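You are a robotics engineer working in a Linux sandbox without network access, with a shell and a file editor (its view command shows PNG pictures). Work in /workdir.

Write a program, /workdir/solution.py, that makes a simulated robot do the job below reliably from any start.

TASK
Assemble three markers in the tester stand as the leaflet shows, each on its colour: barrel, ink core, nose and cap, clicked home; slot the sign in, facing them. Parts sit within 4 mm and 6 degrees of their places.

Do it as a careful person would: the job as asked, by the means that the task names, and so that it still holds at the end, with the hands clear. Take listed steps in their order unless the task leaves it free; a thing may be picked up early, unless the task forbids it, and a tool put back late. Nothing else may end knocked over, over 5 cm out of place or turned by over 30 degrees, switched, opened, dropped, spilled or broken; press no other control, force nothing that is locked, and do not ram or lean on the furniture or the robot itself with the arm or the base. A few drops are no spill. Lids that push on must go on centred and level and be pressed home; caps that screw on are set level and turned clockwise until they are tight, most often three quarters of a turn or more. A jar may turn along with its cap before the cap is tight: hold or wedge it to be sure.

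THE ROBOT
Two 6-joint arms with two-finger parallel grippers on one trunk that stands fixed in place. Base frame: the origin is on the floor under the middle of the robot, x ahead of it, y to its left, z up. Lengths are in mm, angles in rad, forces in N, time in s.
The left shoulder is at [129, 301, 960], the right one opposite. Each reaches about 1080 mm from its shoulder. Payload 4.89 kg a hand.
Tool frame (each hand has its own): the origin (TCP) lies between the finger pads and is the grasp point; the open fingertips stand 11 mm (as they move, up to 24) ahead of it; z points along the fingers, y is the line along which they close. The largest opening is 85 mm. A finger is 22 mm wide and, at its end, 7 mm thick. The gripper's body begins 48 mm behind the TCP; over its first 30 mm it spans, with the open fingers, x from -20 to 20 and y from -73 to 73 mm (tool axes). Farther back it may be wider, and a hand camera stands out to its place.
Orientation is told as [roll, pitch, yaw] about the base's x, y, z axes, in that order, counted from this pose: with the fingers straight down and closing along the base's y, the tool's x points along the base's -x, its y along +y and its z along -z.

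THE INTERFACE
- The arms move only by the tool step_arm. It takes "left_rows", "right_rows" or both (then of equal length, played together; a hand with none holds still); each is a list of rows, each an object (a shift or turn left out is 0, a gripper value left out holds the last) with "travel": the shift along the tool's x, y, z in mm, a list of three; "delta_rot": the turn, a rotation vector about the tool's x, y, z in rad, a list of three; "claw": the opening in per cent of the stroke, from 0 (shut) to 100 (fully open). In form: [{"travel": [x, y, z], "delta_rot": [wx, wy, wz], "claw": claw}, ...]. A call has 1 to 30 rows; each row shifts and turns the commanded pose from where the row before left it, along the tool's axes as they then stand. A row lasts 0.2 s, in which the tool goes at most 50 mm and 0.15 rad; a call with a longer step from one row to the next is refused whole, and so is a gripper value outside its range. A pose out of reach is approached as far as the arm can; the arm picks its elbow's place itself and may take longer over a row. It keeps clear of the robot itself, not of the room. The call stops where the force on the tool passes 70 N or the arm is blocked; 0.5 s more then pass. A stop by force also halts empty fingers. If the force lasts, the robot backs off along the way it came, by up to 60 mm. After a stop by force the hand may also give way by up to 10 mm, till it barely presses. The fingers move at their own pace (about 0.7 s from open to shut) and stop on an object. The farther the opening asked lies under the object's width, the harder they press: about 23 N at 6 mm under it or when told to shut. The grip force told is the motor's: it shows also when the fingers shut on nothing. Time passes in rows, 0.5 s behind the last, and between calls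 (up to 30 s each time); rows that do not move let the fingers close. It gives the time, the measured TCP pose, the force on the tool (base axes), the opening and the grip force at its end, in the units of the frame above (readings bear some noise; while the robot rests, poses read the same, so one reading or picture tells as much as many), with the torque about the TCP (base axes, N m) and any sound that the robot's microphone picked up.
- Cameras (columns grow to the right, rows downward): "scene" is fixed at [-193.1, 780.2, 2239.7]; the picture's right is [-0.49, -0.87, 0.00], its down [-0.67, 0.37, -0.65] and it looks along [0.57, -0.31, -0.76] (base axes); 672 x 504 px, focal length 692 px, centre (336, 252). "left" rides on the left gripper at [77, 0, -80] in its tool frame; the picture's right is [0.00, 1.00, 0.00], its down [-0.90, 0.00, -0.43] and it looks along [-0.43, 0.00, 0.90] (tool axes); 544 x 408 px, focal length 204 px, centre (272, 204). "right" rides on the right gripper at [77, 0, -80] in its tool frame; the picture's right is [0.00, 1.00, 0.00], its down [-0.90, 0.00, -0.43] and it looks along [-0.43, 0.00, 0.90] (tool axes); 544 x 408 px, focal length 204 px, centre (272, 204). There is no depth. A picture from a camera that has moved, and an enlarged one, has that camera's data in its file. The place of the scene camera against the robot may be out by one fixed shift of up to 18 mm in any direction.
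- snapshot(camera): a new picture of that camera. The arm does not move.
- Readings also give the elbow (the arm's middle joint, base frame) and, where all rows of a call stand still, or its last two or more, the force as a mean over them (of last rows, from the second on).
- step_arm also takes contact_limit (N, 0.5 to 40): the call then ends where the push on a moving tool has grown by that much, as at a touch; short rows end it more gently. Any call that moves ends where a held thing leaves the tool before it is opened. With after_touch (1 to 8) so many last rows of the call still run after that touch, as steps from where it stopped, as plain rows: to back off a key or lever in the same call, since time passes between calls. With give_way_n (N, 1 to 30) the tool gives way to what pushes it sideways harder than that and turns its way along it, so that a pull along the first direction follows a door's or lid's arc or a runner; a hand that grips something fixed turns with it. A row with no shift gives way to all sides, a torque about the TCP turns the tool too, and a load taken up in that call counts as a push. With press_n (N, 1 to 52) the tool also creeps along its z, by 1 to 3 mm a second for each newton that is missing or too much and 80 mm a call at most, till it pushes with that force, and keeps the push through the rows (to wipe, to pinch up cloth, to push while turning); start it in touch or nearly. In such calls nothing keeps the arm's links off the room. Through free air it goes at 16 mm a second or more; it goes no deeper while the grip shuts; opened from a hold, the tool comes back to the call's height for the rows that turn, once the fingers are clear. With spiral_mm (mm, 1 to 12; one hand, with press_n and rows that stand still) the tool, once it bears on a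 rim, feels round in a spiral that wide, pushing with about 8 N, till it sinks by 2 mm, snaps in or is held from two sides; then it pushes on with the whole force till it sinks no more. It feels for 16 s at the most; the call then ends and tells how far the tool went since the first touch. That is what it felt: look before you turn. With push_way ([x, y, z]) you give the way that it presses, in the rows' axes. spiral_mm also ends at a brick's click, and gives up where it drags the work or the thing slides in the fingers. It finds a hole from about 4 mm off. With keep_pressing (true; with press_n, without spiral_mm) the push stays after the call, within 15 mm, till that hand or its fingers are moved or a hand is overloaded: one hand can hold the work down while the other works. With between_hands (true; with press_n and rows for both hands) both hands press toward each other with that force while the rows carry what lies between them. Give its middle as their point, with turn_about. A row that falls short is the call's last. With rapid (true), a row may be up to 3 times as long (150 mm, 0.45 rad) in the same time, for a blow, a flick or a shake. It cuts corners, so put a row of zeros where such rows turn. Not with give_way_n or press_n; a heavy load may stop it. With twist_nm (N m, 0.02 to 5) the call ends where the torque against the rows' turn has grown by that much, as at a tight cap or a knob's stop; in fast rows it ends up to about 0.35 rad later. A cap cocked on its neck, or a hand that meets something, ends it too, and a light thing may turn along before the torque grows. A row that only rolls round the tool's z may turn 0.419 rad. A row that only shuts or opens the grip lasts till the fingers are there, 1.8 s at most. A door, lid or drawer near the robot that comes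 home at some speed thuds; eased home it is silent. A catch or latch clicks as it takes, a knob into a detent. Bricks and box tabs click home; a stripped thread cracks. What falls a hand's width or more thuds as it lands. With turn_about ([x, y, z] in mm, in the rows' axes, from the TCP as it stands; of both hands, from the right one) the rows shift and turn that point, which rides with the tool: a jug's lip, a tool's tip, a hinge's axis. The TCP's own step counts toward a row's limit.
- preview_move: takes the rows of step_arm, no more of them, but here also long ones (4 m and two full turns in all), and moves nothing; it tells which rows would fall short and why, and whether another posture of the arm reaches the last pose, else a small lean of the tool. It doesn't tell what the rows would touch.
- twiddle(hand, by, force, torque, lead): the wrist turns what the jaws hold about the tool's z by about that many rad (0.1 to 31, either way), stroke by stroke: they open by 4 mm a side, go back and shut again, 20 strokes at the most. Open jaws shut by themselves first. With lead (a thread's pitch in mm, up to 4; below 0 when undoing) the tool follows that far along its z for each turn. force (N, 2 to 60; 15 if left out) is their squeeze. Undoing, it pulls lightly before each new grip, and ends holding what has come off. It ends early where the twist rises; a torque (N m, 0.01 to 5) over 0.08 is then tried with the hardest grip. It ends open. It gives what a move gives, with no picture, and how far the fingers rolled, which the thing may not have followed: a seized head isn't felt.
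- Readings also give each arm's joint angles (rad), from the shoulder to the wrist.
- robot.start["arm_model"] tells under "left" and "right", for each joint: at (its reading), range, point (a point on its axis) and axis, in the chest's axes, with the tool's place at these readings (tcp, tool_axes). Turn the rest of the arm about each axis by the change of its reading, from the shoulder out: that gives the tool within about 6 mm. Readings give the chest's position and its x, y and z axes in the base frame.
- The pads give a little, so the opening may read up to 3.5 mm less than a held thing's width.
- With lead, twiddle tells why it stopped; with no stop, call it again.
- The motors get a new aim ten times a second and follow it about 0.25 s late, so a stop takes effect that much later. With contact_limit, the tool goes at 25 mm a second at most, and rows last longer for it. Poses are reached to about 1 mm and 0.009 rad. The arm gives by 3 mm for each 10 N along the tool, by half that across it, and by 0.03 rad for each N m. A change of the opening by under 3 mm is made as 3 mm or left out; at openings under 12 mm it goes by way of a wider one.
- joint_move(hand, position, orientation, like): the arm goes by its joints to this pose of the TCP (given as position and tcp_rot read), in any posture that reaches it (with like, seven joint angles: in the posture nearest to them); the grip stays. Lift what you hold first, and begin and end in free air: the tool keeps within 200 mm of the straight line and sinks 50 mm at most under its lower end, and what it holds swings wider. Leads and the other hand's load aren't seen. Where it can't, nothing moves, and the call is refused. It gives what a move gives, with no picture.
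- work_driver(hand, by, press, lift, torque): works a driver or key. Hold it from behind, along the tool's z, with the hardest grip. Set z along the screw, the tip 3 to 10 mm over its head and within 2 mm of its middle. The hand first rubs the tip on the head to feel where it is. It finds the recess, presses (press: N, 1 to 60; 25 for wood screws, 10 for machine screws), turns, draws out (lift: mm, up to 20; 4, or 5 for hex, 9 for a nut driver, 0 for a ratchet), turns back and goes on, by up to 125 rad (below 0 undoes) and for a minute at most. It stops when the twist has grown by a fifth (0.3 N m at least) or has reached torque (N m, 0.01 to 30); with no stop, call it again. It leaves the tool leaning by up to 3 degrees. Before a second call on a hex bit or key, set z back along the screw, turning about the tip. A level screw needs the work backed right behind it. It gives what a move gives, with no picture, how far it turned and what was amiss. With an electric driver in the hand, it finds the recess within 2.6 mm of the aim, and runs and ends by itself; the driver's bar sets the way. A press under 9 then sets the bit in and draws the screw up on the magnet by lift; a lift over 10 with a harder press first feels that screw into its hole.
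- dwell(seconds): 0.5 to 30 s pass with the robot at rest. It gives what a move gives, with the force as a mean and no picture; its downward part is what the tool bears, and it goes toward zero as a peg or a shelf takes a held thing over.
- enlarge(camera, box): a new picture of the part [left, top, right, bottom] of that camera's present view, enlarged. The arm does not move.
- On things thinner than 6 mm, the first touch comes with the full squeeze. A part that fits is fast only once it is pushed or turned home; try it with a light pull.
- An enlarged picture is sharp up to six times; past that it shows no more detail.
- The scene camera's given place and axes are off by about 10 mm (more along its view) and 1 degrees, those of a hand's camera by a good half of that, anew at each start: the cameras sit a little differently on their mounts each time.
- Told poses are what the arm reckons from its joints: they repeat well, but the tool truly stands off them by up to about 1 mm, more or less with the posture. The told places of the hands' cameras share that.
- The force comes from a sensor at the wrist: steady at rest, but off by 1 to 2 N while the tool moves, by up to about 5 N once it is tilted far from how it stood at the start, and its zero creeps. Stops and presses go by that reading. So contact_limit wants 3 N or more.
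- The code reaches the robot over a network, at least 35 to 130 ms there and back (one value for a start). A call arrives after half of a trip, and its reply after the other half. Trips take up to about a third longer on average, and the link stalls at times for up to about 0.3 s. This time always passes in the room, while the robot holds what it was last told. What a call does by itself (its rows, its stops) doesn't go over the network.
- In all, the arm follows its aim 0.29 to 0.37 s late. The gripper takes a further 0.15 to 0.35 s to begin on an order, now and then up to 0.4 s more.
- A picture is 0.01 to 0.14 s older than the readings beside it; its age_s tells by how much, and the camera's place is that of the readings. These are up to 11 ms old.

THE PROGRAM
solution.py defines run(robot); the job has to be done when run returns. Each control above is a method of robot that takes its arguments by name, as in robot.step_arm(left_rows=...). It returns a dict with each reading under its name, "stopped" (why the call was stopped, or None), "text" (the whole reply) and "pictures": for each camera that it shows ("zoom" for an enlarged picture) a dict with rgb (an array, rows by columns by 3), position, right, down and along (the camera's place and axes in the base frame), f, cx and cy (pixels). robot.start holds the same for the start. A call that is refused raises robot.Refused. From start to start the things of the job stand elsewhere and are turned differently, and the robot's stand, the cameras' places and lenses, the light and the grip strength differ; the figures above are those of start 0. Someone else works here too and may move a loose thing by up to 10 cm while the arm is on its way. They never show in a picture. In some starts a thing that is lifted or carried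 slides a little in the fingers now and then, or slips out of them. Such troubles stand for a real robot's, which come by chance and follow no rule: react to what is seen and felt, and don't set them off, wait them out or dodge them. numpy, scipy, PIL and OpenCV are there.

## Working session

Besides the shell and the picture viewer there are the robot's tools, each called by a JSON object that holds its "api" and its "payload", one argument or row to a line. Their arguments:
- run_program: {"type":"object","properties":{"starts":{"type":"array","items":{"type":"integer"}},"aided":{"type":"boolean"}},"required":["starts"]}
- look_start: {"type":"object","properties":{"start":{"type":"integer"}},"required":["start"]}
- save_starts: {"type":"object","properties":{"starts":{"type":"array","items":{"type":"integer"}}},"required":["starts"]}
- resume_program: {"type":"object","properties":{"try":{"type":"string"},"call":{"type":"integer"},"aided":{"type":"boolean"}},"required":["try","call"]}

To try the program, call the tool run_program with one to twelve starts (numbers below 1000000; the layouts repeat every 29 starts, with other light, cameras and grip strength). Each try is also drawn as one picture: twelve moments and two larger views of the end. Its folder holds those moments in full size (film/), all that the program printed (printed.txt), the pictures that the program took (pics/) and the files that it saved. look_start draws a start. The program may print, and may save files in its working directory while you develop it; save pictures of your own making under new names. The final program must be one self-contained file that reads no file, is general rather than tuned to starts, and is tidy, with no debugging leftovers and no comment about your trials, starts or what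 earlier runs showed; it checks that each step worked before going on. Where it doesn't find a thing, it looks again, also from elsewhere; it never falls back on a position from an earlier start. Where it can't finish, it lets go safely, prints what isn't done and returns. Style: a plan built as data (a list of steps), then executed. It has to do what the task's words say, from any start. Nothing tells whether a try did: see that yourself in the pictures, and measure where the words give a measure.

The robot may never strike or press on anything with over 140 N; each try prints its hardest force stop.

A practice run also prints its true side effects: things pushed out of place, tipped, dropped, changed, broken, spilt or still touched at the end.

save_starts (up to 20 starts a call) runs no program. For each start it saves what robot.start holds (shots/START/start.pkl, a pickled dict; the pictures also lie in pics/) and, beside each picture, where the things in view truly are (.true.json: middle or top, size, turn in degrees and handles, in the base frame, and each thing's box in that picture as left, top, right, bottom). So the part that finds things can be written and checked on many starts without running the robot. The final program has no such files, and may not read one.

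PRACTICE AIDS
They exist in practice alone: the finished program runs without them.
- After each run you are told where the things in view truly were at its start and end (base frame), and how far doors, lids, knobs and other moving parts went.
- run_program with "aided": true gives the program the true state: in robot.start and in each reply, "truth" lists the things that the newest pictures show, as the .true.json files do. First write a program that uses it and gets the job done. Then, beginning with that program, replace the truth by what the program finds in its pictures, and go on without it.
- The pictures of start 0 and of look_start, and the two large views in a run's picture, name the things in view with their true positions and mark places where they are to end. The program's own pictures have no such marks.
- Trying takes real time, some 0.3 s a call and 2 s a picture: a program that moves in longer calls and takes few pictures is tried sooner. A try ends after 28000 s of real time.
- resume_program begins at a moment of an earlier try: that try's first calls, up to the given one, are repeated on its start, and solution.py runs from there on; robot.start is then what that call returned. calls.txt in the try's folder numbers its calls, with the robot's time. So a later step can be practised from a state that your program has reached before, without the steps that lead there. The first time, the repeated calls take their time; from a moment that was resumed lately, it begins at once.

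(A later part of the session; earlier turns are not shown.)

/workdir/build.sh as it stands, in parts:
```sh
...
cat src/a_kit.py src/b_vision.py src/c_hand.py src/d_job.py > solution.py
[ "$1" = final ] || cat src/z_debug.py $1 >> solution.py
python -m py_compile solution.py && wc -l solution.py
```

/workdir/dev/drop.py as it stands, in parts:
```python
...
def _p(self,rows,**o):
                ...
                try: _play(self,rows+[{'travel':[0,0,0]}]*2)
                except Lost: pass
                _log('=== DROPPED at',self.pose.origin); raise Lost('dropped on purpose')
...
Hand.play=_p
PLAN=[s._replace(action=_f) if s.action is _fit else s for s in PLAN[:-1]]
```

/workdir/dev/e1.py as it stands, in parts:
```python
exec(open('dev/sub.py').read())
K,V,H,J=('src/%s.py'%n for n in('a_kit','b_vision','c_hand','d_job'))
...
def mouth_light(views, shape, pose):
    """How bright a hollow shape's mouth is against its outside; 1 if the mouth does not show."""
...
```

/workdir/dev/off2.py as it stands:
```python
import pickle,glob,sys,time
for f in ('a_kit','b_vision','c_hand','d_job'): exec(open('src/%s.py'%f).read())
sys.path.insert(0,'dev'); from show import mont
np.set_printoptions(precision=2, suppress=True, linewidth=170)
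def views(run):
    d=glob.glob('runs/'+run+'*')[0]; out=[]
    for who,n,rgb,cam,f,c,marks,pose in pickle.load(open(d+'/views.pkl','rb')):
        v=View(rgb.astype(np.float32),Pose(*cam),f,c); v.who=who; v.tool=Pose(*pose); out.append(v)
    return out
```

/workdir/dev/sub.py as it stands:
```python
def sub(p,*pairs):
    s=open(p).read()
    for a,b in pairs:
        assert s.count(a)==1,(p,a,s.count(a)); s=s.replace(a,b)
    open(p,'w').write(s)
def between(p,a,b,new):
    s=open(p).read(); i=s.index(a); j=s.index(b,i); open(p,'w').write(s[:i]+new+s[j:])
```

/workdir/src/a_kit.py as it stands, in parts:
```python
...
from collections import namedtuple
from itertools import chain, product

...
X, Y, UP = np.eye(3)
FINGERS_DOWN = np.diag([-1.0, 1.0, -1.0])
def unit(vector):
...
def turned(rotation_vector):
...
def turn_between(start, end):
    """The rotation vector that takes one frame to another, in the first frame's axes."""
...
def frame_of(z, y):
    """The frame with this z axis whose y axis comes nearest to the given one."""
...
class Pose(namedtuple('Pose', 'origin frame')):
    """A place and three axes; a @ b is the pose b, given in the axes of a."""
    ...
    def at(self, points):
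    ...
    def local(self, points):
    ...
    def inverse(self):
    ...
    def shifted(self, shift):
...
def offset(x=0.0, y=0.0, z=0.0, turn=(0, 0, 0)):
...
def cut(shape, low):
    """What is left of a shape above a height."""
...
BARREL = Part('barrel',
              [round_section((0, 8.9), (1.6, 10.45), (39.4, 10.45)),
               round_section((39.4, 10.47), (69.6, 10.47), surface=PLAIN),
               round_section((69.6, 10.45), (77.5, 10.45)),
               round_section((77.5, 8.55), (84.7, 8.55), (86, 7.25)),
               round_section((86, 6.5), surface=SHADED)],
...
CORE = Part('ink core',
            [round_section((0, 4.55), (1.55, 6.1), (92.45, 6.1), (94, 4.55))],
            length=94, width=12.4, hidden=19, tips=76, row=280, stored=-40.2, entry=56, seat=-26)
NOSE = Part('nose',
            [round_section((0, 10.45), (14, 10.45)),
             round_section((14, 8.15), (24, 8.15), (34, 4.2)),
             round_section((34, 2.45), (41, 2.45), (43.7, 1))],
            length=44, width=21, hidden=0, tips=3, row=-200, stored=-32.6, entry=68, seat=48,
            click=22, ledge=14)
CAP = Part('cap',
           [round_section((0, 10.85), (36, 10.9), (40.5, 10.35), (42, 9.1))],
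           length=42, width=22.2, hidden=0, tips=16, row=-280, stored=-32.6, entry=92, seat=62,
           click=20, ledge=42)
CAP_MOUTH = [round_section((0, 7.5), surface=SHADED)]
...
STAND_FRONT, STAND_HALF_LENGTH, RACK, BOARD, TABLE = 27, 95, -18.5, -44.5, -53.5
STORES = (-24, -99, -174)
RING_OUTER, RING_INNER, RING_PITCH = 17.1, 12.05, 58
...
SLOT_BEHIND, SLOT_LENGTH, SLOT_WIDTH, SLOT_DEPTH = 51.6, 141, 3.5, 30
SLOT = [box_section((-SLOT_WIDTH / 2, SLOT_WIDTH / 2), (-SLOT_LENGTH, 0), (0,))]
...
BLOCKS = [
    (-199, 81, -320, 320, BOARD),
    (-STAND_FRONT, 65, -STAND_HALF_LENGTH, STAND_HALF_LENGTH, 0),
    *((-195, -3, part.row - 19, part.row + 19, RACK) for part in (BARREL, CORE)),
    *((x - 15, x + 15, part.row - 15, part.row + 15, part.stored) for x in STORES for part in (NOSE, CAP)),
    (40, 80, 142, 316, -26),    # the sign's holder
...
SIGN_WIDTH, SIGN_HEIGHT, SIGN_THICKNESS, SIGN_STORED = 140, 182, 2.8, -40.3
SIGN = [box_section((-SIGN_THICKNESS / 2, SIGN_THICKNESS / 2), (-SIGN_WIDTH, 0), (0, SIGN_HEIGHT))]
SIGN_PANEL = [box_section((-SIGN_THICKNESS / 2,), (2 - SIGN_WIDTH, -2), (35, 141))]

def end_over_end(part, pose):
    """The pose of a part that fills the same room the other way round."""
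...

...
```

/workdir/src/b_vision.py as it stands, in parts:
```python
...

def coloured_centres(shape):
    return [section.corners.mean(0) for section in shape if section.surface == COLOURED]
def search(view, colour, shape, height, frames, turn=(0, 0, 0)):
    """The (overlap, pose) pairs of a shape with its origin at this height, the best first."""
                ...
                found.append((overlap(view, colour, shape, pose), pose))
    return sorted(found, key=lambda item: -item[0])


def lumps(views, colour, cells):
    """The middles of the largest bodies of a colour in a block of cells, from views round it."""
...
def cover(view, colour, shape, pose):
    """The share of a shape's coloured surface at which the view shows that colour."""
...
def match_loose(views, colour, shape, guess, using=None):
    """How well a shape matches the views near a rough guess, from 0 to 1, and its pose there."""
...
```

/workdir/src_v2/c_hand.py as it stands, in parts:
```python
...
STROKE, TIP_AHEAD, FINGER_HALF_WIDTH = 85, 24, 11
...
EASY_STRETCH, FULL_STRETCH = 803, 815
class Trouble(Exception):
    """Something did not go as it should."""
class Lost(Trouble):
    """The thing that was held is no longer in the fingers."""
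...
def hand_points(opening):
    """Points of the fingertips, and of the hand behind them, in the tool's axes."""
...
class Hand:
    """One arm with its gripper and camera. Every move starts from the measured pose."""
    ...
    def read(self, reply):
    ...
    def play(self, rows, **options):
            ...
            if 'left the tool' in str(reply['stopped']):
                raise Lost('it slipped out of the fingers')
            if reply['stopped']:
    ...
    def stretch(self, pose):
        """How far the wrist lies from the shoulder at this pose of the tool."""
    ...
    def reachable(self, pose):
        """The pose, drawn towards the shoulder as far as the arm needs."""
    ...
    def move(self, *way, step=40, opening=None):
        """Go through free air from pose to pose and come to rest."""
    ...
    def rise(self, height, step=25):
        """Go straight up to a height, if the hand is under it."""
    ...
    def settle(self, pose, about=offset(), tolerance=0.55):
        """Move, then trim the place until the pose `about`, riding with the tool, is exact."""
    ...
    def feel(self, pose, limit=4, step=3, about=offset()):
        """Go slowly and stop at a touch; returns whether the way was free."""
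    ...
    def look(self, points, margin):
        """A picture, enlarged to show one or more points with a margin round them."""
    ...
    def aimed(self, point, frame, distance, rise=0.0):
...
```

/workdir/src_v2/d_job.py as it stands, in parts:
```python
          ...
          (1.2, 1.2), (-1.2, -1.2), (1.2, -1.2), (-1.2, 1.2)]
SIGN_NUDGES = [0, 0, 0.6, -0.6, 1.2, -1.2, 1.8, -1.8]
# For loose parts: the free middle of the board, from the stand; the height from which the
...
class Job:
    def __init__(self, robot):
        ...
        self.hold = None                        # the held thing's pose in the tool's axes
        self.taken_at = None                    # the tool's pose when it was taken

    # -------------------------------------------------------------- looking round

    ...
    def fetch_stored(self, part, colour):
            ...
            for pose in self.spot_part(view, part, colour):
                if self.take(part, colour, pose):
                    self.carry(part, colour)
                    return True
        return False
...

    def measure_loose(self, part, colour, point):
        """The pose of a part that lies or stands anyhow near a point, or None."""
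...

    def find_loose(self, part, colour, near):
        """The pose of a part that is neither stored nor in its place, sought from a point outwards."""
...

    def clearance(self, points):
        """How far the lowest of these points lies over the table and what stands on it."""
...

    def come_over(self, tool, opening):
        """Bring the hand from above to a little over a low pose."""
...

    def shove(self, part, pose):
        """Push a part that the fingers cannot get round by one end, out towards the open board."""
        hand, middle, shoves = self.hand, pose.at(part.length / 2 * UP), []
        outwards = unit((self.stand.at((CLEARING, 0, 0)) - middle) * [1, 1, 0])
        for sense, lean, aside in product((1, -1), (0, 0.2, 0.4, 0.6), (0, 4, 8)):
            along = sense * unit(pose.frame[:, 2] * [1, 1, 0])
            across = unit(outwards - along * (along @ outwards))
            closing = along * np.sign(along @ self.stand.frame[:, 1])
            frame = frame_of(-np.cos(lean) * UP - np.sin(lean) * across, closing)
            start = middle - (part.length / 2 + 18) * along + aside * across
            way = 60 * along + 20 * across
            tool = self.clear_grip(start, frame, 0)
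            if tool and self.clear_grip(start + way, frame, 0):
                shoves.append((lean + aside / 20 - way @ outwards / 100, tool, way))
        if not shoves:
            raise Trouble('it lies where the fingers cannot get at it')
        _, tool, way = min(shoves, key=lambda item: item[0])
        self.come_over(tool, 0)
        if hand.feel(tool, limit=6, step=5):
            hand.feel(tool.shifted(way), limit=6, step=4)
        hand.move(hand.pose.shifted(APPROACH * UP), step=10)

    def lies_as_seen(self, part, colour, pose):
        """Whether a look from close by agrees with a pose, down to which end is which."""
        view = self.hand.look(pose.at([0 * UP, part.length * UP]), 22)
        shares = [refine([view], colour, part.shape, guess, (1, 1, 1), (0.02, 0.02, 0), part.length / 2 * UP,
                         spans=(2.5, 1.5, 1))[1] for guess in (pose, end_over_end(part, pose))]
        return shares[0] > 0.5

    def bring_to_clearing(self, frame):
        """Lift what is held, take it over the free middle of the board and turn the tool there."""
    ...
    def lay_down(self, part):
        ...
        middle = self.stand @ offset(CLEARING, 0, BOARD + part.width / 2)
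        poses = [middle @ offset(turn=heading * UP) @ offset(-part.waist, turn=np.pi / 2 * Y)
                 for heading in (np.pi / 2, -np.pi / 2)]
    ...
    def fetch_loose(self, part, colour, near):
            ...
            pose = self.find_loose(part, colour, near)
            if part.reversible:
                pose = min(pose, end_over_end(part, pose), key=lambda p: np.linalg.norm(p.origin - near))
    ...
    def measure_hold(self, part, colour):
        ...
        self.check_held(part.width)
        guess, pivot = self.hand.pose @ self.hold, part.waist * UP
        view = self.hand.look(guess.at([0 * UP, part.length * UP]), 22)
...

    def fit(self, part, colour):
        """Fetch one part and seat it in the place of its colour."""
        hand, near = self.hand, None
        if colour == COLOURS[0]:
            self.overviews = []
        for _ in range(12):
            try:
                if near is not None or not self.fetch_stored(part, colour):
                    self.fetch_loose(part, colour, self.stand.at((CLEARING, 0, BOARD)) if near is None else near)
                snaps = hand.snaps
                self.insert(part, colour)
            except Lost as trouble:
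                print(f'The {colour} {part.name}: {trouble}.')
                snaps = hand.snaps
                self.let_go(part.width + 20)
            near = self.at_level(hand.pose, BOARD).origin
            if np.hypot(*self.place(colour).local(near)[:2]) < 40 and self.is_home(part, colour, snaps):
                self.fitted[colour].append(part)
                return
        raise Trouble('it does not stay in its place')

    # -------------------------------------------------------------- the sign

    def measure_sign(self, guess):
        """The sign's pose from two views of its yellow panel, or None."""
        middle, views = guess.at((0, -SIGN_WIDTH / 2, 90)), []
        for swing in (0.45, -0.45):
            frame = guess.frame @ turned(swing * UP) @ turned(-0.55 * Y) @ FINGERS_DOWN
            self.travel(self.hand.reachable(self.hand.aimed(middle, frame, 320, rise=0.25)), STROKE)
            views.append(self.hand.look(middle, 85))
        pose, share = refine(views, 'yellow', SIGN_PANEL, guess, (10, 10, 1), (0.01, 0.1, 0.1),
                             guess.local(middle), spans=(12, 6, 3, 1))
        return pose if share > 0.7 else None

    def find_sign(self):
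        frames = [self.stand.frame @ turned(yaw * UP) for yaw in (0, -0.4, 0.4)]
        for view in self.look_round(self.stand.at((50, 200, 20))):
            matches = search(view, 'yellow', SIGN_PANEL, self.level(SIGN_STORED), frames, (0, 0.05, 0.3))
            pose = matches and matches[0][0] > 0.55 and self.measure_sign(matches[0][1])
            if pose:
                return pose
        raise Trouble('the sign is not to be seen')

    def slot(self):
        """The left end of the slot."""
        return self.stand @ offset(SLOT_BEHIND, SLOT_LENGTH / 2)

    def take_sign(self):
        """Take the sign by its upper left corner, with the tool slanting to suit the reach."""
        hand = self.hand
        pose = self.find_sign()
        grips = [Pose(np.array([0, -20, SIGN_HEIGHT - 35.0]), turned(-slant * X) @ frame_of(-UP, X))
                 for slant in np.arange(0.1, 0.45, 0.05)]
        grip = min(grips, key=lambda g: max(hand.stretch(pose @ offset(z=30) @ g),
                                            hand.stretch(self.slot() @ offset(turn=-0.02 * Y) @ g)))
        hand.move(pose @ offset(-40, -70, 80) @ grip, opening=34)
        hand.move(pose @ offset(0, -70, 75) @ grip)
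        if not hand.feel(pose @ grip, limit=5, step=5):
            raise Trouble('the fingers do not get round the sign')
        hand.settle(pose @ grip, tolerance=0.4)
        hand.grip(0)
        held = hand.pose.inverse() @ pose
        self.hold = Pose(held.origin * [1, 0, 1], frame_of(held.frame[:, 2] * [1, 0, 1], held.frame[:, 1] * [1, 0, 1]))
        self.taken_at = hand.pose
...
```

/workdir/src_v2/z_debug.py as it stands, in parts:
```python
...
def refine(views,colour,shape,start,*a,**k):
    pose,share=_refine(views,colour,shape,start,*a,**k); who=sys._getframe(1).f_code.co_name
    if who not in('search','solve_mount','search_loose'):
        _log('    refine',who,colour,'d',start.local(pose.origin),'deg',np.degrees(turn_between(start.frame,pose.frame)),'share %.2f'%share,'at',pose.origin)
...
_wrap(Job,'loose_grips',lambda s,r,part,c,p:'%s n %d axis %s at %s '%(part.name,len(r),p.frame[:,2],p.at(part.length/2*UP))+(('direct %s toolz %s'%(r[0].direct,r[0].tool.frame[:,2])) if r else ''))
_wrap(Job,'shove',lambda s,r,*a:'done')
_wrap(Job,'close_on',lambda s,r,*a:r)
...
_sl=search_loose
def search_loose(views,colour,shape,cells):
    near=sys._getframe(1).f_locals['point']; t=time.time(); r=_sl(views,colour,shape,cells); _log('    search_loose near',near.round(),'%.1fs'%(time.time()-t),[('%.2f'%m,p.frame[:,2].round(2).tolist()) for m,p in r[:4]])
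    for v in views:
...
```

View /workdir/v/a.png

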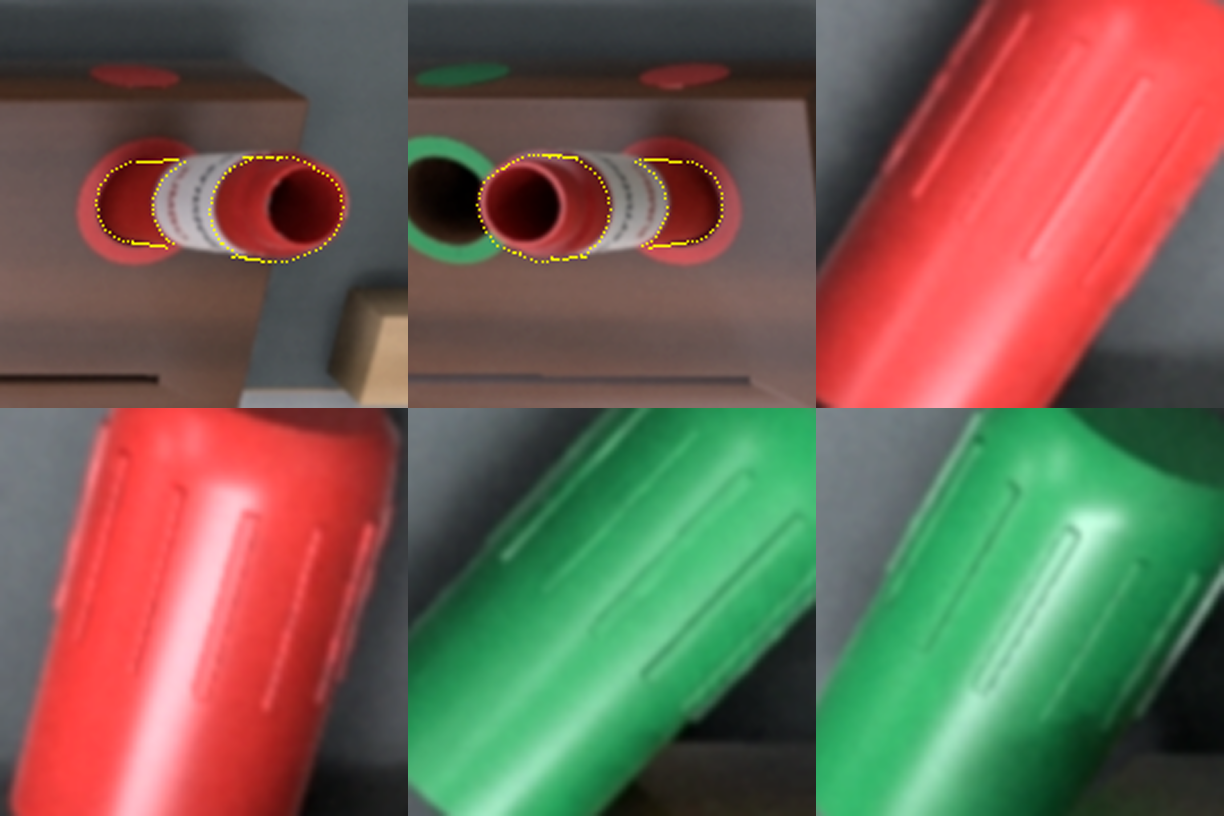

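```bash
cd /workdir; cat > dev/e2.py <<'E'
exec(open('dev/sub.py').read())
K,V,H,J=('src/%s.py'%n for n in('a_kit','b_vision','c_hand','d_job'))
sub(K,("def end_over_end(part, pose):",'''def waist(part):
    """The height on a part that comes to lie between the middles of the pads."""
    return part.tips + 10


def end_over_end(part, pose):'''))
sub(J,
("""        self.taken_at = None                    # the tool's pose when it was taken
""","""        self.taken_at = None                    # the tool's pose when it was taken
        self.emptied = []                       # the poses in which stored parts stood
"""),
("""                if self.take(part, colour, pose):
                    self.carry""","""                if self.take(part, colour, pose):
                    self.emptied.append(self.taken_at @ self.hold)
                    self.carry"""),
("guess, pivot = self.hand.pose @ self.hold, part.waist * UP","guess, pivot = self.hand.pose @ self.hold, waist(part) * UP"),
("offset(-part.waist, turn","offset(-waist(part), turn"),
)
between(J,"    def measure_loose","    def find_loose",'''    def match_stuck(self, views, part, colour):
        """The (match, pose) pairs of a part that sticks askew in its place or is back in its rack."""
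        shape = cut(part.shape, part.hidden)
        guesses = [self.place(colour) @ offset(z=part.entry - 6, turn=tilt * turned(heading * UP) @ X)
                   for tilt in (0.15, 0.33) for heading in np.arange(12) * np.pi / 6]
        guesses.sort(key=lambda guess: -sum(cover(view, colour, shape, guess) for view in views))
        return [match_loose(views, colour, shape, guess, lambda p: p[:, 2] > part.hidden + 3)
                for guess in guesses[:3] + self.emptied[-1:] if part.hidden]

    def measure_loose(self, part, colour, point):
        """The pose of a part that lies or stands anyhow near a point, or None."""
        hand, views = self.hand, []
        hand.rise(self.level(CRUISE))
        for side in (-1, 1):
            above = Pose(point + self.stand.frame @ [-10, 120 * side, 0], self.stand.frame @ FINGERS_DOWN)
            hand.move(hand.reachable(self.at_level(above, CRUISE + 20)), opening=STROKE)
            views.append(hand.look([point, point + (part.length + 30) * UP], 85))
        cells = point + np.moveaxis(np.mgrid[-90:90:3, -90:90:3, -21:130:3], 0, -1)
        x, y, z = np.moveaxis(self.place(colour).local(cells), -1, 0)
        cells[(np.hypot(x, y) < RING_OUTER + 2) & (z < part.entry + 12)] = np.nan
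        for matches in search_loose(views, colour, part.shape, cells), self.match_stuck(views, part, colour):
            for match, pose in best_first(matches):
                x, y, z = self.place(colour).local(pose.at(part.length / 2 * UP))
                if match < 0.55 or z < (part.entry if np.hypot(x, y) < 10 else TABLE + 3):
                    continue
                if part is CAP and abs(pose.frame[2, 2]) > 0.7:
                    pose = min(pose, end_over_end(part, pose),
                               key=lambda guess: mouth_light(views, CAP.shape + CAP_MOUTH, guess))
                    return match_loose(views, colour, part.shape, pose)[1]
                return pose
        return None

''')
between(J,"    def clearance","    def come_over",'''    def obstacles(self):
        """Blocks round all that stands on the table now, stored and fitted parts included."""
        standing = [(0, self.places[colour], part.seat + part.length)
                    for colour in COLOURS for part in self.fitted[colour]]
        standing += [(x, part.row, part.stored + part.length) for x, part in product(STORES, PARTS)
                     if all(np.linalg.norm(self.stand.local(pose.origin)[:2] - [x, part.row]) > 35
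                            for pose in self.emptied)]
        return np.array(BLOCKS + [(x - 12, x + 12, y - 12, y + 12, top) for x, y, top in standing])

    def clearance(self, points, blocks):
        """How far the lowest of these points lies over the table and the blocks on it."""
        (x, y, z), (x0, x1, y0, y1, top) = self.stand.local(points).T, blocks.T[..., None]
        over = (x0 - 2 < x) & (x < x1 + 2) & (y0 - 2 < y) & (y < y1 + 2)
        return (z - np.where(over, top, TABLE).max(0)).min()

    def clear_grip(self, point, frame, opening, blocks, aside=0):
        """The tool's pose with a point between its pads and the hand clear of the blocks, or None."""
        tips, rest = hand_points(opening)
        tool = Pose(point - frame @ [aside, 0, 12], frame)
        tool = tool.shifted(max(1.5 - self.clearance(tool.at(tips), blocks), 0) * UP)
        aside, _, deep = tool.local(point)
        if (abs(aside) > 9.5 or deep > 22 or self.clearance(tool.at(rest), blocks) < 1
                or self.hand.stretch(tool.shifted(APPROACH * UP)) > FULL_STRETCH):
            return None
        return tool

    def loose_grips(self, part, colour, pose):
        """The ways to grip a loose part, the best first."""
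        axis, blocks, grips = pose.frame[:, 2], self.obstacles(), []
        level = np.cross(UP, axis) if abs(axis[2]) < 0.99 else self.stand.frame[:, 1]
        in_open = abs(self.stand.local(pose.at(waist(part) * UP))[1]) < 75
        for lean, spin, flip in product(LEANS, np.arange(24) * np.pi / 12, (0, np.pi)):
            spun = Pose(pose.origin, frame_of(axis, level) @ turned(spin * UP))
            frame = spun.frame @ turned(-lean * Y) @ FINGERS_DOWN @ turned(flip * UP)
            slant, facing = np.arccos(np.clip(-frame[2, 2], -1, 1)), frame[:, 1] @ self.stand.frame[:, 1]
            if slant > 0.95 or abs(frame[2, 1]) > 0.3 or facing < -0.75:
                continue
            best = part.tips - 1.5 + 12 * abs(np.cos(lean)) + FINGER_HALF_WIDTH * np.sin(lean)
            heights = [best] + [part.length / 2, 5, part.length - 5] * (lean > 0.7)
            for height, gap, aside in product(heights, (12, 6), (0, 5, -5)):
                tool = self.clear_grip(spun.at(height * UP), frame, part.width + gap, blocks, aside)
                if tool is None:
                    continue
                direct = (height == best and not flip and lean < 1
                          and self.reaches_place(part, colour, spun.inverse() @ tool))
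                if direct or lean > 0.7:
                    cost = (slant + 0.5 * lean * direct + 3 * abs(frame[2, 1]) - 0.2 * facing - gap / 12
                            + abs(height - best) / 100 + abs(aside) / 10
                            - 2 * (direct and (in_open or slant < 0.45)))
                    grips.append((-cost, Grip(spun, tool, part.width + gap, direct)))
                    break
        return [grip for _, grip in best_first(grips)]

''')
between(J,"    def shove","    def bring_to_clearing",'''    def shove(self, part, pose):
        """Push a part that the fingers cannot get round by one end, out towards the open board."""
        hand, middle, blocks, shoves = self.hand, pose.at(part.length / 2 * UP), self.obstacles(), []
        outwards = unit((self.stand.at((CLEARING, 0, 0)) - middle) * [1, 1, 0])
        axis = pose.frame[:, 2] if abs(pose.frame[2, 2]) < 0.9 else self.stand.frame[:, 1]
        for sense, lean, aside in product((1, -1), (0, 0.2, 0.4, 0.6), (0, 4, 8)):
            along = sense * unit(axis * [1, 1, 0])
            across = unit(outwards - along * (along @ outwards))
            closing = along * np.sign(along @ self.stand.frame[:, 1])
            frame = frame_of(-np.cos(lean) * UP - np.sin(lean) * across, closing)
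            start = middle - (part.length / 2 + 18) * along + aside * across
            way = 60 * along + 20 * across
            tool = self.clear_grip(start, frame, 0, blocks)
            if tool and all(self.clear_grip(start + share * way, frame, 0, blocks) for share in (0.3, 0.6, 1)):
                shoves.append((way @ outwards / 100 - lean - aside / 20, tool, way))
        if not shoves:
            raise Trouble('it lies where the fingers cannot get at it')
        _, tool, way = best_first(shoves)[0]
        self.come_over(tool, 0)
        if hand.feel(tool, limit=6, step=5):
            hand.feel(tool.shifted(way), limit=6, step=4)
        hand.move(hand.pose.shifted(APPROACH * UP), step=10)

    def lies_as_seen(self, part, colour, pose):
        """Whether a look from close by still finds a part in this pose."""
        view = self.hand.look(pose.at([0 * UP, part.length * UP]), 22)
        return refine([view], colour, part.shape, pose, (1, 1, 1), (0.02, 0.02, 0), part.length / 2 * UP,
                      spans=(2.5, 1.5, 1))[1] > 0.4

''')
sub(J,("if part.reversible:","if part is CORE:"))
sub(V,("    return sorted(found, key=lambda item: -item[0])\n\n\ndef lumps","    return best_first(found)\n\n\ndef lumps"),
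("def coloured_centres","def best_first(scored):\n    return sorted(scored, key=lambda item: -item[0])\n\n\ndef coloured_centres"))
between(J,"    def fit(self","# ZZZ" if 0 else "    # -------------------------------------------------------------- the sign",'''    def fit(self, part, colour):
        """Fetch one part and seat it in the place of its colour."""
        hand, near = self.hand, self.stand.at((CLEARING, 0, BOARD))
        if colour == COLOURS[0]:
            self.overviews = []
        for attempt in range(12):
            try:
                if attempt or not self.fetch_stored(part, colour):
                    self.fetch_loose(part, colour, near)
                snaps = hand.snaps
                self.insert(part, colour)
            except Lost as trouble:
                print(f'The {colour} {part.name} {trouble}.')
                snaps = hand.snaps
                self.let_go(part.width + 20)
            near = self.at_level(hand.pose, BOARD).origin
            if np.hypot(*self.place(colour).local(near)[:2]) < 40 and self.is_home(part, colour, snaps):
                self.fitted[colour].append(part)
                return
        raise Trouble('it does not stay in its place')

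    def survey(self):
        """Check that the markers stand in their places, and take the stand's heading from them."""
        for _ in range(2):
            self.travel(self.stand @ Pose(np.array([-40.0, 0, CRUISE - 25]), FINGERS_DOWN), STROKE)
            rings = [self.place(colour).origin for colour in sorted(COLOURS, key=self.places.get)
                     if self.measure_place(colour)]
            if len(rings) == len(COLOURS):
                frame = frame_of(UP, rings[-1] - rings[0])
                if np.linalg.norm(turn_between(self.stand.frame, frame)) > 0.005:
                    self.stand = Pose(self.stand.origin, frame)
                self.stand = Pose(rings[1], self.stand.frame)
                return
            self.find_stand_again()
        raise Trouble('the three markers are not to be made out')

''')
s=open(J).read(); s=s[:s.index("    def measure_sign")]+'''    def measure_sign(self, guess):
        """The sign's pose from two views of its yellow panel, or None."""
        middle, views = guess.at((0, -SIGN_WIDTH / 2, 90)), []
        for swing in (0.45, -0.45):
            frame = guess.frame @ turned(swing * UP) @ turned(-0.55 * Y) @ FINGERS_DOWN
            self.travel(self.hand.reachable(self.hand.aimed(middle, frame, 320, rise=0.25)), STROKE)
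            views.append(self.hand.look(middle, 85))
        pose, share = refine(views, 'yellow', SIGN_PANEL, guess, (10, 10, 10), (0.01, 0.1, 0.1),
                             guess.local(middle), spans=(12, 6, 3, 1))
        return pose if share > 0.5 else None

    def find_sign(self):
        frames = [self.stand.frame @ turned(yaw * UP) for yaw in (0, -0.4, 0.4)]
        for view in self.look_round(self.stand.at((50, 200, 20))):
            matches = search(view, 'yellow', SIGN_PANEL, self.level(SIGN_STORED), frames, (0, 0.05, 0.3))
            pose = matches and matches[0][0] > 0.55 and self.measure_sign(matches[0][1])
            if pose:
                return pose
        raise Trouble('it is nowhere to be seen standing')

    def slot(self):
        """The left end of the slot."""
        return self.stand @ offset(SLOT_BEHIND, SLOT_LENGTH / 2)

    def grip_sign(self, pose):
        """Shut the fingers on the sign, which stands in this pose; the pads square it up."""
        self.hand.grip(0)
        self.check_held(SIGN_THICKNESS)
        held, in_plane = self.hand.pose.inverse() @ pose, np.array([1, 0, 1])
        self.hold = Pose(held.origin * in_plane,
                         frame_of(held.frame[:, 2] * in_plane, held.frame[:, 1] * in_plane))

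    def fetch_sign(self):
        """Take the sign by its upper left corner, slanting the tool to suit the reach, and lift it."""
        hand, pose = self.hand, self.find_sign()
        grips = [Pose(np.array([0, -20, SIGN_HEIGHT - 35.0]), turned(-slant * X) @ frame_of(-UP, X))
                 for slant in np.arange(0.1, 0.45, 0.05)]
        grip = min(grips, key=lambda g: max(hand.stretch(pose @ offset(z=30) @ g),
                                            hand.stretch(self.slot() @ offset(turn=-0.02 * Y) @ g)))
        hand.move(pose @ offset(-40, -70, 80) @ grip, opening=34)
        hand.move(pose @ offset(0, -70, 75) @ grip)
        if not hand.feel(pose @ grip, limit=5, step=5):
            raise Trouble('the fingers do not get round it')
        hand.settle(pose @ grip, tolerance=0.4)
        self.grip_sign(pose)
        self.taken_at = hand.pose
        hand.move(hand.pose.shifted(30 * pose.frame[:, 2]), step=8)
        clear = self.at_level(hand.pose @ self.hold @ offset(-7, -35), 22)
        hand.move(clear @ self.hold.inverse(), self.before_slot(22), step=20)

    def before_slot(self, height):
        """The tool's pose that holds the sign just before the slot, with its foot at a height."""
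        return self.slot() @ offset(-9, -3, height, turn=-0.04 * Y) @ self.hold.inverse()

    def hover_sign(self):
        """Hold the sign before the slot and measure both; returns the slot's left end.

        Also returns how far the sign's corner was from where the grip should have put it.
        """
        hand = self.hand
        hand.feel(self.before_slot(12), step=5)
        self.check_held(SIGN_THICKNESS)
        view, guess = hand.look(self.slot().at((-4, -8, 0)), 30), hand.pose @ self.hold
        slot, share = refine([view], 'black', SLOT, self.slot(), (3, 3, 0), spans=(3, 1.5, 1),
                             using=lambda p: p[:, 1] > -20)
        sign, _ = refine([view], 'white', SIGN, guess, (2, 0, 0), spans=(3, 1),
                         using=lambda p: (p[:, 1] > -0.1) & (p[:, 2] > 1) & (p[:, 2] < 30))
        sign, _ = refine([view], 'white', SIGN, sign, (0, 20, 0), spans=(12, 2),
                         using=lambda p: (p[:, 1] > -0.1) & (p[:, 2] < 0.1))
        self.hold = hand.pose.inverse() @ sign
        return slot if share > 0.5 else self.slot(), np.linalg.norm(sign.origin - guess.origin)

    def regrip_sign(self):
        """Stand the sign on its foot before the slot, so that it levels itself, and grip it anew."""
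        hand = self.hand
        hand.move(self.before_slot(max(self.foot_height(), 12)), step=5)
        hand.feel(self.before_slot(-10), step=2)
        standing = self.at_level(hand.pose @ self.hold, 0)
        hand.grip(13)
        self.grip_sign(standing)
        hand.move(self.before_slot(12), step=5)

    def lower_sign(self, slot):
        """Dip the left corner into the slot, draw it to the end, level the sign and sink it."""
        hand = self.hand

        def tool(inside, height, roll):
            return slot @ offset(0, -inside, height, turn=(-roll, -0.02, 0)) @ self.hold.inverse()

        hand.settle(tool(2.5, 2, 0.05), self.hold, tolerance=0.25)
        way = [(2.5, -4, 0.05), (0.2, -4, 0.05), (0.2, -6, 0), (0.4, -SLOT_DEPTH - 1.5, 0)]
        for inside, height, roll in way:
            hand.feel(tool(inside, height, roll), limit=4, step=2, about=self.hold)
            self.check_held(SIGN_THICKNESS)
            if self.foot_height() > height + (4 if height < -10 else 2):
                hand.move(hand.pose.shifted((12 - self.foot_height()) * UP), step=5)
                return False
        return True

    def insert_sign(self):
        for attempt, nudge in enumerate(SIGN_NUDGES):
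            slot, slid = self.hover_sign()
            if slid > 2.5 or attempt % 3 == 2:
                self.regrip_sign()
                slot, _ = self.hover_sign()
            if self.lower_sign(slot @ offset(*nudge)):
                return
        raise Trouble('it does not go into the slot')

    def slot_sign(self):
        """Bring the sign from its holder and sink it into the slot, its face towards the markers."""
        hand = self.hand
        for _ in range(4):
            try:
                self.fetch_sign()
                self.insert_sign()
            except Lost as trouble:
                print(f'The sign {trouble}.')
            self.let_go(25)
            hand.move(hand.reachable(hand.pose @ offset(z=-30)), step=15)
            hand.move(hand.reachable(hand.pose.shifted(45 * UP)), step=15)
            home = self.slot() @ offset(z=-SLOT_DEPTH)
            pose = self.measure_sign(home)
            if pose and np.linalg.norm(pose.origin - home.origin) < 4:
                return
        raise Trouble('it does not stay in the slot')

    # -------------------------------------------------------------- the end

    def put_down(self):
        """Set what is still held down where it was taken, and open the fingers."""
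        hand = self.hand
        if self.hold is None:
            return
        height = max(self.level(CRUISE), self.taken_at.origin[2])
        hand.move(hand.reachable(hand.pose.shifted(max(height - hand.pose.origin[2], 0) * UP)), step=15)
        hand.move(hand.reachable(self.taken_at.shifted((height - self.taken_at.origin[2]) * UP)), step=15)
        hand.feel(self.taken_at, step=5)
        self.let_go(hand.opening + 20)

    def withdraw(self):
        hand = self.hand
        if self.stand is not None:
            hand.move(hand.reachable(self.at_level(hand.pose, LOOKOUT)))
            back = Pose(self.stand.at((-250, 0, LOOKOUT)), self.stand.frame @ FINGERS_DOWN)
            hand.move(hand.reachable(back), opening=STROKE)


# ------------------------------------------------------------------ the plan

Step = namedtuple('Step', 'what action arguments', defaults=((),))

PLAN = [
    Step('park the right hand', Job.park),
    Step('find the stand', Job.find_stand),
    Step('calibrate the camera on the rings', Job.calibrate),
    *(Step(f'fit the {colour} {part.name}', Job.fit, (part, colour))
      for part in PARTS for colour in COLOURS),
    Step('check the markers', Job.survey),
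    Step('slot the sign in', Job.slot_sign),
]

# These follow the plan, however far it has got.
CLOSING = [
    Step('put down what is held', Job.put_down),
    Step('take the hand clear', Job.withdraw),
]


def succeeds(step, job, robot):
    try:
        step.action(job, *step.arguments)
    except (Trouble, robot.Refused) as trouble:
        print(f'Could not {step.what}: {trouble}.')
        return False
    return True


def run(robot):
    job = Job(robot)
    undone = list(dropwhile(lambda step: succeeds(step, job, robot), PLAN))
    for step in CLOSING:
        succeeds(step, job, robot)
    print('Not done: ' + '; '.join(step.what for step in undone) + '.' if undone else 'All steps done.')
'''
open(J,'w').write(s)
sub(K,("from itertools import chain, product","from itertools import chain, dropwhile, product"))
sub(J,("SIGN_NUDGES = [0, 0, 0.6, -0.6, 1.2, -1.2, 1.8, -1.8]","SIGN_NUDGES = [(0, 0), (0, 1), (0, 0), (0.6, 1), (-0.6, 1), (0, 2), (1.2, 1), (-1.2, 1), (0, 0)]"),
("raise Lost('it slipped out of the fingers')","raise Lost()"),
("print(f'The {colour} {part.name} {trouble}.')","print(f'The {colour} {part.name} slipped out of the fingers.')"),
("print(f'The sign {trouble}.')","print('The sign slipped out of the fingers.')"))
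s=open(J).read().replace("except Lost as trouble:","except Lost:").replace("raise Lost()","raise Lost('the fingers are empty')"); open(J,'w').write(s)
sub(H,("raise Lost('it slipped out of the fingers')","raise Lost('what was held has left the fingers')"))
Z='src/z_debug.py'
sub(Z,("r=_sl(views,colour,shape,cells);","r=best_first(_sl(views,colour,shape,cells));"),("'search_loose')","'search_loose','match_loose')"),
("_wrap(Job,'shove'","_wrap(Job,'match_stuck',lambda s,r,*a:['%.2f'%m for m,p in r])\n_wrap(Job,'regrip_sign',lambda s,r:'done')\n_wrap(Job,'shove'"))
sub('dev/drop.py',("PLAN[:-1]","PLAN[:-2]"))
E
python dev/e2.py && ./build.sh && cat > dev/t4.py <<'E'
exec(open('dev/off2.py').read())
V=views('019_start15'); vs=[V[15],V[16]]
j=Job.__new__(Job); j.stand=Pose(np.array([844.2,300,793.3]),np.eye(3)); j.places=dict(red=58,green=0,blue=-58); j.emptied=[]; j.fitted={c:[] for c in COLOURS}
for m,p in j.match_stuck(vs,BARREL,'red'): print('%.2f'%m,p.frame[:,2],p.at(43*UP))
h=Hand.__new__(Hand); h.shoulder=np.array([60,420,960.]); j.hand=h
def show(part,colour,c,ax):
    p=Pose(np.array(c,float),frame_of(unit(np.array(ax,float)),np.array([0.3,1,0.1])))@offset(z=-part.length/2); t=time.time()
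    g=j.loose_grips(part,colour,p); print(part.name,len(g),'%.1fs'%(time.time()-t),[(x.direct,x.opening,x.tool.frame[:,2].round(2).tolist(),p.local(x.tool.at(12*UP)).round().tolist()) for x in g[:3]])
j.stand=Pose(np.array([843.9,250.1,793.2]),np.eye(3)); j.emptied=[offset(820,450,753)]
show(BARREL,'red',(848.2,401.2,759.6),(0.9,-0.44,0))
j.fitted={c:[BARREL,CORE,NOSE] for c in COLOURS}
show(CAP,'green',(804,249,770),(0,0,1)); show(CAP,'green',(806,291,770),(0,0,1)); show(NOSE,'green',(806,249,771),(0,0,1)); show(NOSE,'green',(728,264,758),(0,.97,-.24))
E
python dev/t4.py
```

```text
1449 solution.py
0.67 [-0.34  0.02  0.94] [831.41 358.12 827.21]
0.69 [-0.33  0.02  0.94] [831.15 358.08 827.13]
0.14 [-0.3   0.36  0.88] [830.96 356.7  827.96]
barrel 1 0.2s [(np.False_, 33, [0.11, 0.23, -0.97], [-8.0, 1.0, 43.0])]
cap 3 0.6s [(np.True_, 34.2, [0.2, 0.0, -0.98], [-5.0, -1.0, 27.0]), (np.True_, 34.2, [0.39, 0.0, -0.92], [-4.0, -1.0, 28.0]), (np.False_, 34.2, [0.72, 0.0, -0.7], [0.0, 0.0, 50.0])]
cap 2 0.6s [(np.True_, 34.2, [0.2, 0.0, -0.98], [-5.0, -1.0, 27.0]), (np.False_, 34.2, [0.72, 0.0, -0.7], [0.0, 0.0, 50.0])]
nose 2 0.6s [(np.True_, 33, [0.2, 0.0, -0.98], [-5.0, -1.0, 15.0]), (np.False_, 33, [0.72, 0.0, -0.7], [0.0, 0.0, 50.0])]
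nose 27 0.1s [(np.True_, 33, [0.0, -0.76, -0.65], [5.0, 5.0, 16.0]), (np.True_, 33, [-0.21, -0.75, -0.62], [8.0, 9.0, 14.0]), (False, 33, [0.0, 0.14, -0.99], [3.0, 3.0, 15.0])]
```

{"api": "run_program", "payload": {
  "starts": [13,23,21,17],
  "aided": true
}}

```text
start 13: the program ran to its end; ended at 594 s after 336 calls; force stops 0; side effects: none; picture: runs/020_start13/film.png
truly, at the start (base frame, mm): red marker barrel middle [820.0, 500.0, 796.0], turned -90.0 degrees; red ink core middle [745.0, 580.0, 800.0], turned -90.0 degrees; green marker barrel middle [670.0, 500.0, 796.0], turned -90.0 degrees; green ink core middle [820.0, 580.0, 800.0], turned -90.0 degrees; blue marker barrel middle [745.0, 500.0, 796.0], turned -90.0 degrees; blue ink core middle [670.0, 580.0, 800.0], turned -90.0 degrees; tester sign middle [896.0, 527.0, 844.0], turned -90.0 degrees; red marker nose middle [820.0, 100.0, 783.0], turned -90.0 degrees; red jumbo cap middle [670.0, 20.0, 782.0], turned -90.0 degrees; green marker nose middle [745.0, 100.0, 783.0], turned -90.0 degrees; green jumbo cap middle [820.0, 20.0, 782.0], turned -90.0 degrees; blue marker nose middle [670.0, 100.0, 783.0], turned -90.0 degrees; blue jumbo cap middle [745.0, 20.0, 782.0], turned -90.0 degrees; marker kit board middle [785.0, 300.0, 757.0], turned -90.0 degrees
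truly, at the end (base frame, mm): red marker barrel middle [844.0, 357.0, 806.0], turned -87.0 degrees; red ink core middle [844.0, 357.0, 814.0], turned -87.0 degrees; green marker barrel middle [844.0, 300.0, 806.0], turned -100.0 degrees; green ink core middle [844.0, 300.0, 814.0], turned -91.0 degrees; blue marker barrel middle [844.0, 242.0, 806.0], turned -90.0 degrees; blue ink core middle [845.0, 241.0, 814.0], turned -81.0 degrees; tester sign middle [895.0, 299.0, 854.0], turned -90.0 degrees; red marker nose middle [844.0, 357.0, 863.0], turned -108.0 degrees; red jumbo cap middle [844.0, 357.0, 876.0], turned -90.0 degrees; green marker nose middle [844.0, 300.0, 863.0], turned -90.0 degrees; green jumbo cap middle [844.0, 300.0, 876.0], turned -90.0 degrees; blue marker nose middle [845.0, 242.0, 863.0], turned -90.0 degrees; blue jumbo cap middle [845.0, 242.0, 876.0], turned -90.0 degrees; marker kit board middle [785.0, 300.0, 757.0], turned -90.0 degrees; tester stand middle [863.0, 300.0, 771.0], turned -90.0 degrees
All steps done.

start 23: the program ran to its end; ended at 642 s after 377 calls; force stops 0; side effects: none; picture: runs/020_start23/film.png
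truly, at the start (base frame, mm): red marker barrel middle [870.0, 500.0, 796.0], turned -90.0 degrees; red ink core middle [795.0, 580.0, 800.0], turned -90.0 degrees; green marker barrel middle [720.0, 500.0, 796.0], turned -90.0 degrees; green ink core middle [870.0, 580.0, 800.0], turned -90.0 degrees; blue marker barrel middle [795.0, 500.0, 796.0], turned -90.0 degrees; blue ink core middle [720.0, 580.0, 800.0], turned -90.0 degrees; tester sign middle [946.0, 527.0, 844.0], turned -90.0 degrees; red marker nose middle [870.0, 100.0, 783.0], turned -90.0 degrees; red jumbo cap middle [720.0, 20.0, 782.0], turned -90.0 degrees; green marker nose middle [795.0, 100.0, 783.0], turned -90.0 degrees; green jumbo cap middle [870.0, 20.0, 782.0], turned -90.0 degrees; blue marker nose middle [720.0, 100.0, 783.0], turned -90.0 degrees; blue jumbo cap middle [795.0, 20.0, 782.0], turned -90.0 degrees; marker kit board middle [835.0, 300.0, 757.0], turned -90.0 degrees
truly, at the end (base frame, mm): red marker barrel middle [894.0, 358.0, 806.0], turned -71.0 degrees; red ink core middle [894.0, 358.0, 814.0], turned -90.0 degrees; green marker barrel middle [895.0, 300.0, 806.0], turned -90.0 degrees; green ink core middle [894.0, 300.0, 814.0], turned -90.0 degrees; blue marker barrel middle [895.0, 242.0, 806.0], turned -78.0 degrees; tester sign middle [944.0, 301.0, 854.0], turned -90.0 degrees; red marker nose middle [894.0, 358.0, 863.0], turned -90.0 degrees; red jumbo cap middle [894.0, 358.0, 876.0], turned -90.0 degrees; green marker nose middle [895.0, 300.0, 863.0], turned -104.0 degrees; green jumbo cap middle [895.0, 300.0, 876.0], turned -109.0 degrees; blue marker nose middle [895.0, 242.0, 863.0], turned -65.0 degrees; blue jumbo cap middle [895.0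, 242.0, 876.0], turned -90.0 degrees; marker kit board middle [835.0, 300.0, 757.0], turned -90.0 degrees; tester stand middle [913.0, 300.0, 771.0], turned -90.0 degrees
The green nose slipped out of the fingers.
The green cap slipped out of the fingers.
All steps done.

start 21: the program ran to its end; ended at 576 s after 345 calls; force stops 0; side effects: none; picture: runs/020_start21/film.png
truly, at the start (base frame, mm): red marker barrel middle [870.0, 450.0, 796.0], turned -90.0 degrees; red ink core middle [795.0, 530.0, 800.0], turned -90.0 degrees; green marker barrel middle [720.0, 450.0, 796.0], turned -90.0 degrees; green ink core middle [870.0, 530.0, 800.0], turned -90.0 degrees; blue marker barrel middle [795.0, 450.0, 796.0], turned -90.0 degrees; blue ink core middle [720.0, 530.0, 800.0], turned -90.0 degrees; tester sign middle [946.0, 477.0, 844.0], turned -90.0 degrees; red marker nose middle [870.0, 50.0, 783.0], turned -90.0 degrees; red jumbo cap middle [720.0, -30.0, 782.0], turned -90.0 degrees; green marker nose middle [795.0, 50.0, 783.0], turned -90.0 degrees; green jumbo cap middle [870.0, -30.0, 782.0], turned -90.0 degrees; blue marker nose middle [720.0, 50.0, 783.0], turned -90.0 degrees; blue jumbo cap middle [795.0, -30.0, 782.0], turned -90.0 degrees
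truly, at the end (base frame, mm): red marker barrel middle [894.0, 308.0, 806.0], turned -89.0 degrees; red ink core middle [895.0, 308.0, 814.0], turned -89.0 degrees; green marker barrel middle [895.0, 251.0, 806.0], turned -90.0 degrees; green ink core middle [894.0, 250.0, 814.0], turned -89.0 degrees; blue marker barrel middle [895.0, 192.0, 806.0], turned -90.0 degrees; blue ink core middle [895.0, 192.0, 814.0], turned -90.0 degrees; tester sign middle [944.0, 251.0, 854.0], turned -90.0 degrees; red marker nose middle [894.0, 308.0, 863.0], turned -90.0 degrees; red jumbo cap middle [894.0, 308.0, 876.0], turned -90.0 degrees; green marker nose middle [895.0, 251.0, 863.0], turned -91.0 degrees; green jumbo cap middle [895.0, 251.0, 876.0], turned -90.0 degrees; blue marker nose middle [895.0, 192.0, 863.0], turned -90.0 degrees; blue jumbo cap middle [895.0, 192.0, 876.0], turned -90.0 degrees; marker kit board middle [835.0, 250.0, 757.0], turned -90.0 degrees; tester stand middle [913.0, 250.0, 771.0], turned -90.0 degrees
All steps done.

start 17: the program ran to its end; ended at 566 s after 333 calls; force stops 0; side effects: none; picture: runs/020_start17/film.png
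truly, at the start (base frame, mm): red marker barrel middle [820.0, 500.0, 796.0], turned -90.0 degrees; red ink core middle [745.0, 580.0, 800.0], turned -90.0 degrees; green marker barrel middle [670.0, 500.0, 796.0], turned -90.0 degrees; green ink core middle [820.0, 580.0, 800.0], turned -90.0 degrees; blue marker barrel middle [745.0, 500.0, 796.0], turned -90.0 degrees; blue ink core middle [670.0, 580.0, 800.0], turned -90.0 degrees; tester sign middle [896.0, 527.0, 844.0], turned -90.0 degrees; red marker nose middle [820.0, 100.0, 783.0], turned -90.0 degrees; red jumbo cap middle [670.0, 20.0, 782.0], turned -90.0 degrees; green marker nose middle [745.0, 100.0, 783.0], turned -90.0 degrees; green jumbo cap middle [820.0, 20.0, 782.0], turned -90.0 degrees; blue marker nose middle [670.0, 100.0, 783.0], turned -90.0 degrees; blue jumbo cap middle [745.0, 20.0, 782.0], turned -90.0 degrees
truly, at the end (base frame, mm): red marker barrel middle [845.0, 358.0, 806.0], turned -90.0 degrees; red ink core middle [844.0, 357.0, 814.0], turned -90.0 degrees; green marker barrel middle [845.0, 300.0, 806.0], turned -90.0 degrees; green ink core middle [844.0, 300.0, 814.0], turned -90.0 degrees; blue marker barrel middle [845.0, 242.0, 806.0], turned -89.0 degrees; blue ink core middle [845.0, 241.0, 814.0], turned -90.0 degrees; tester sign middle [894.0, 301.0, 854.0], turned -90.0 degrees; red marker nose middle [845.0, 358.0, 863.0], turned -90.0 degrees; red jumbo cap middle [845.0, 358.0, 876.0], turned -90.0 degrees; green marker nose middle [845.0, 300.0, 863.0], turned -89.0 degrees; green jumbo cap middle [845.0, 300.0, 876.0], turned -112.0 degrees; blue marker nose middle [845.0, 242.0, 863.0], turned -115.0 degrees; blue jumbo cap middle [845.0,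 242.0, 876.0], turned -89.0 degrees; marker kit board middle [785.0, 300.0, 757.0], turned -90.0 degrees; tester stand middle [863.0, 300.0, 771.0], turned -90.0 degrees
All steps done.
```

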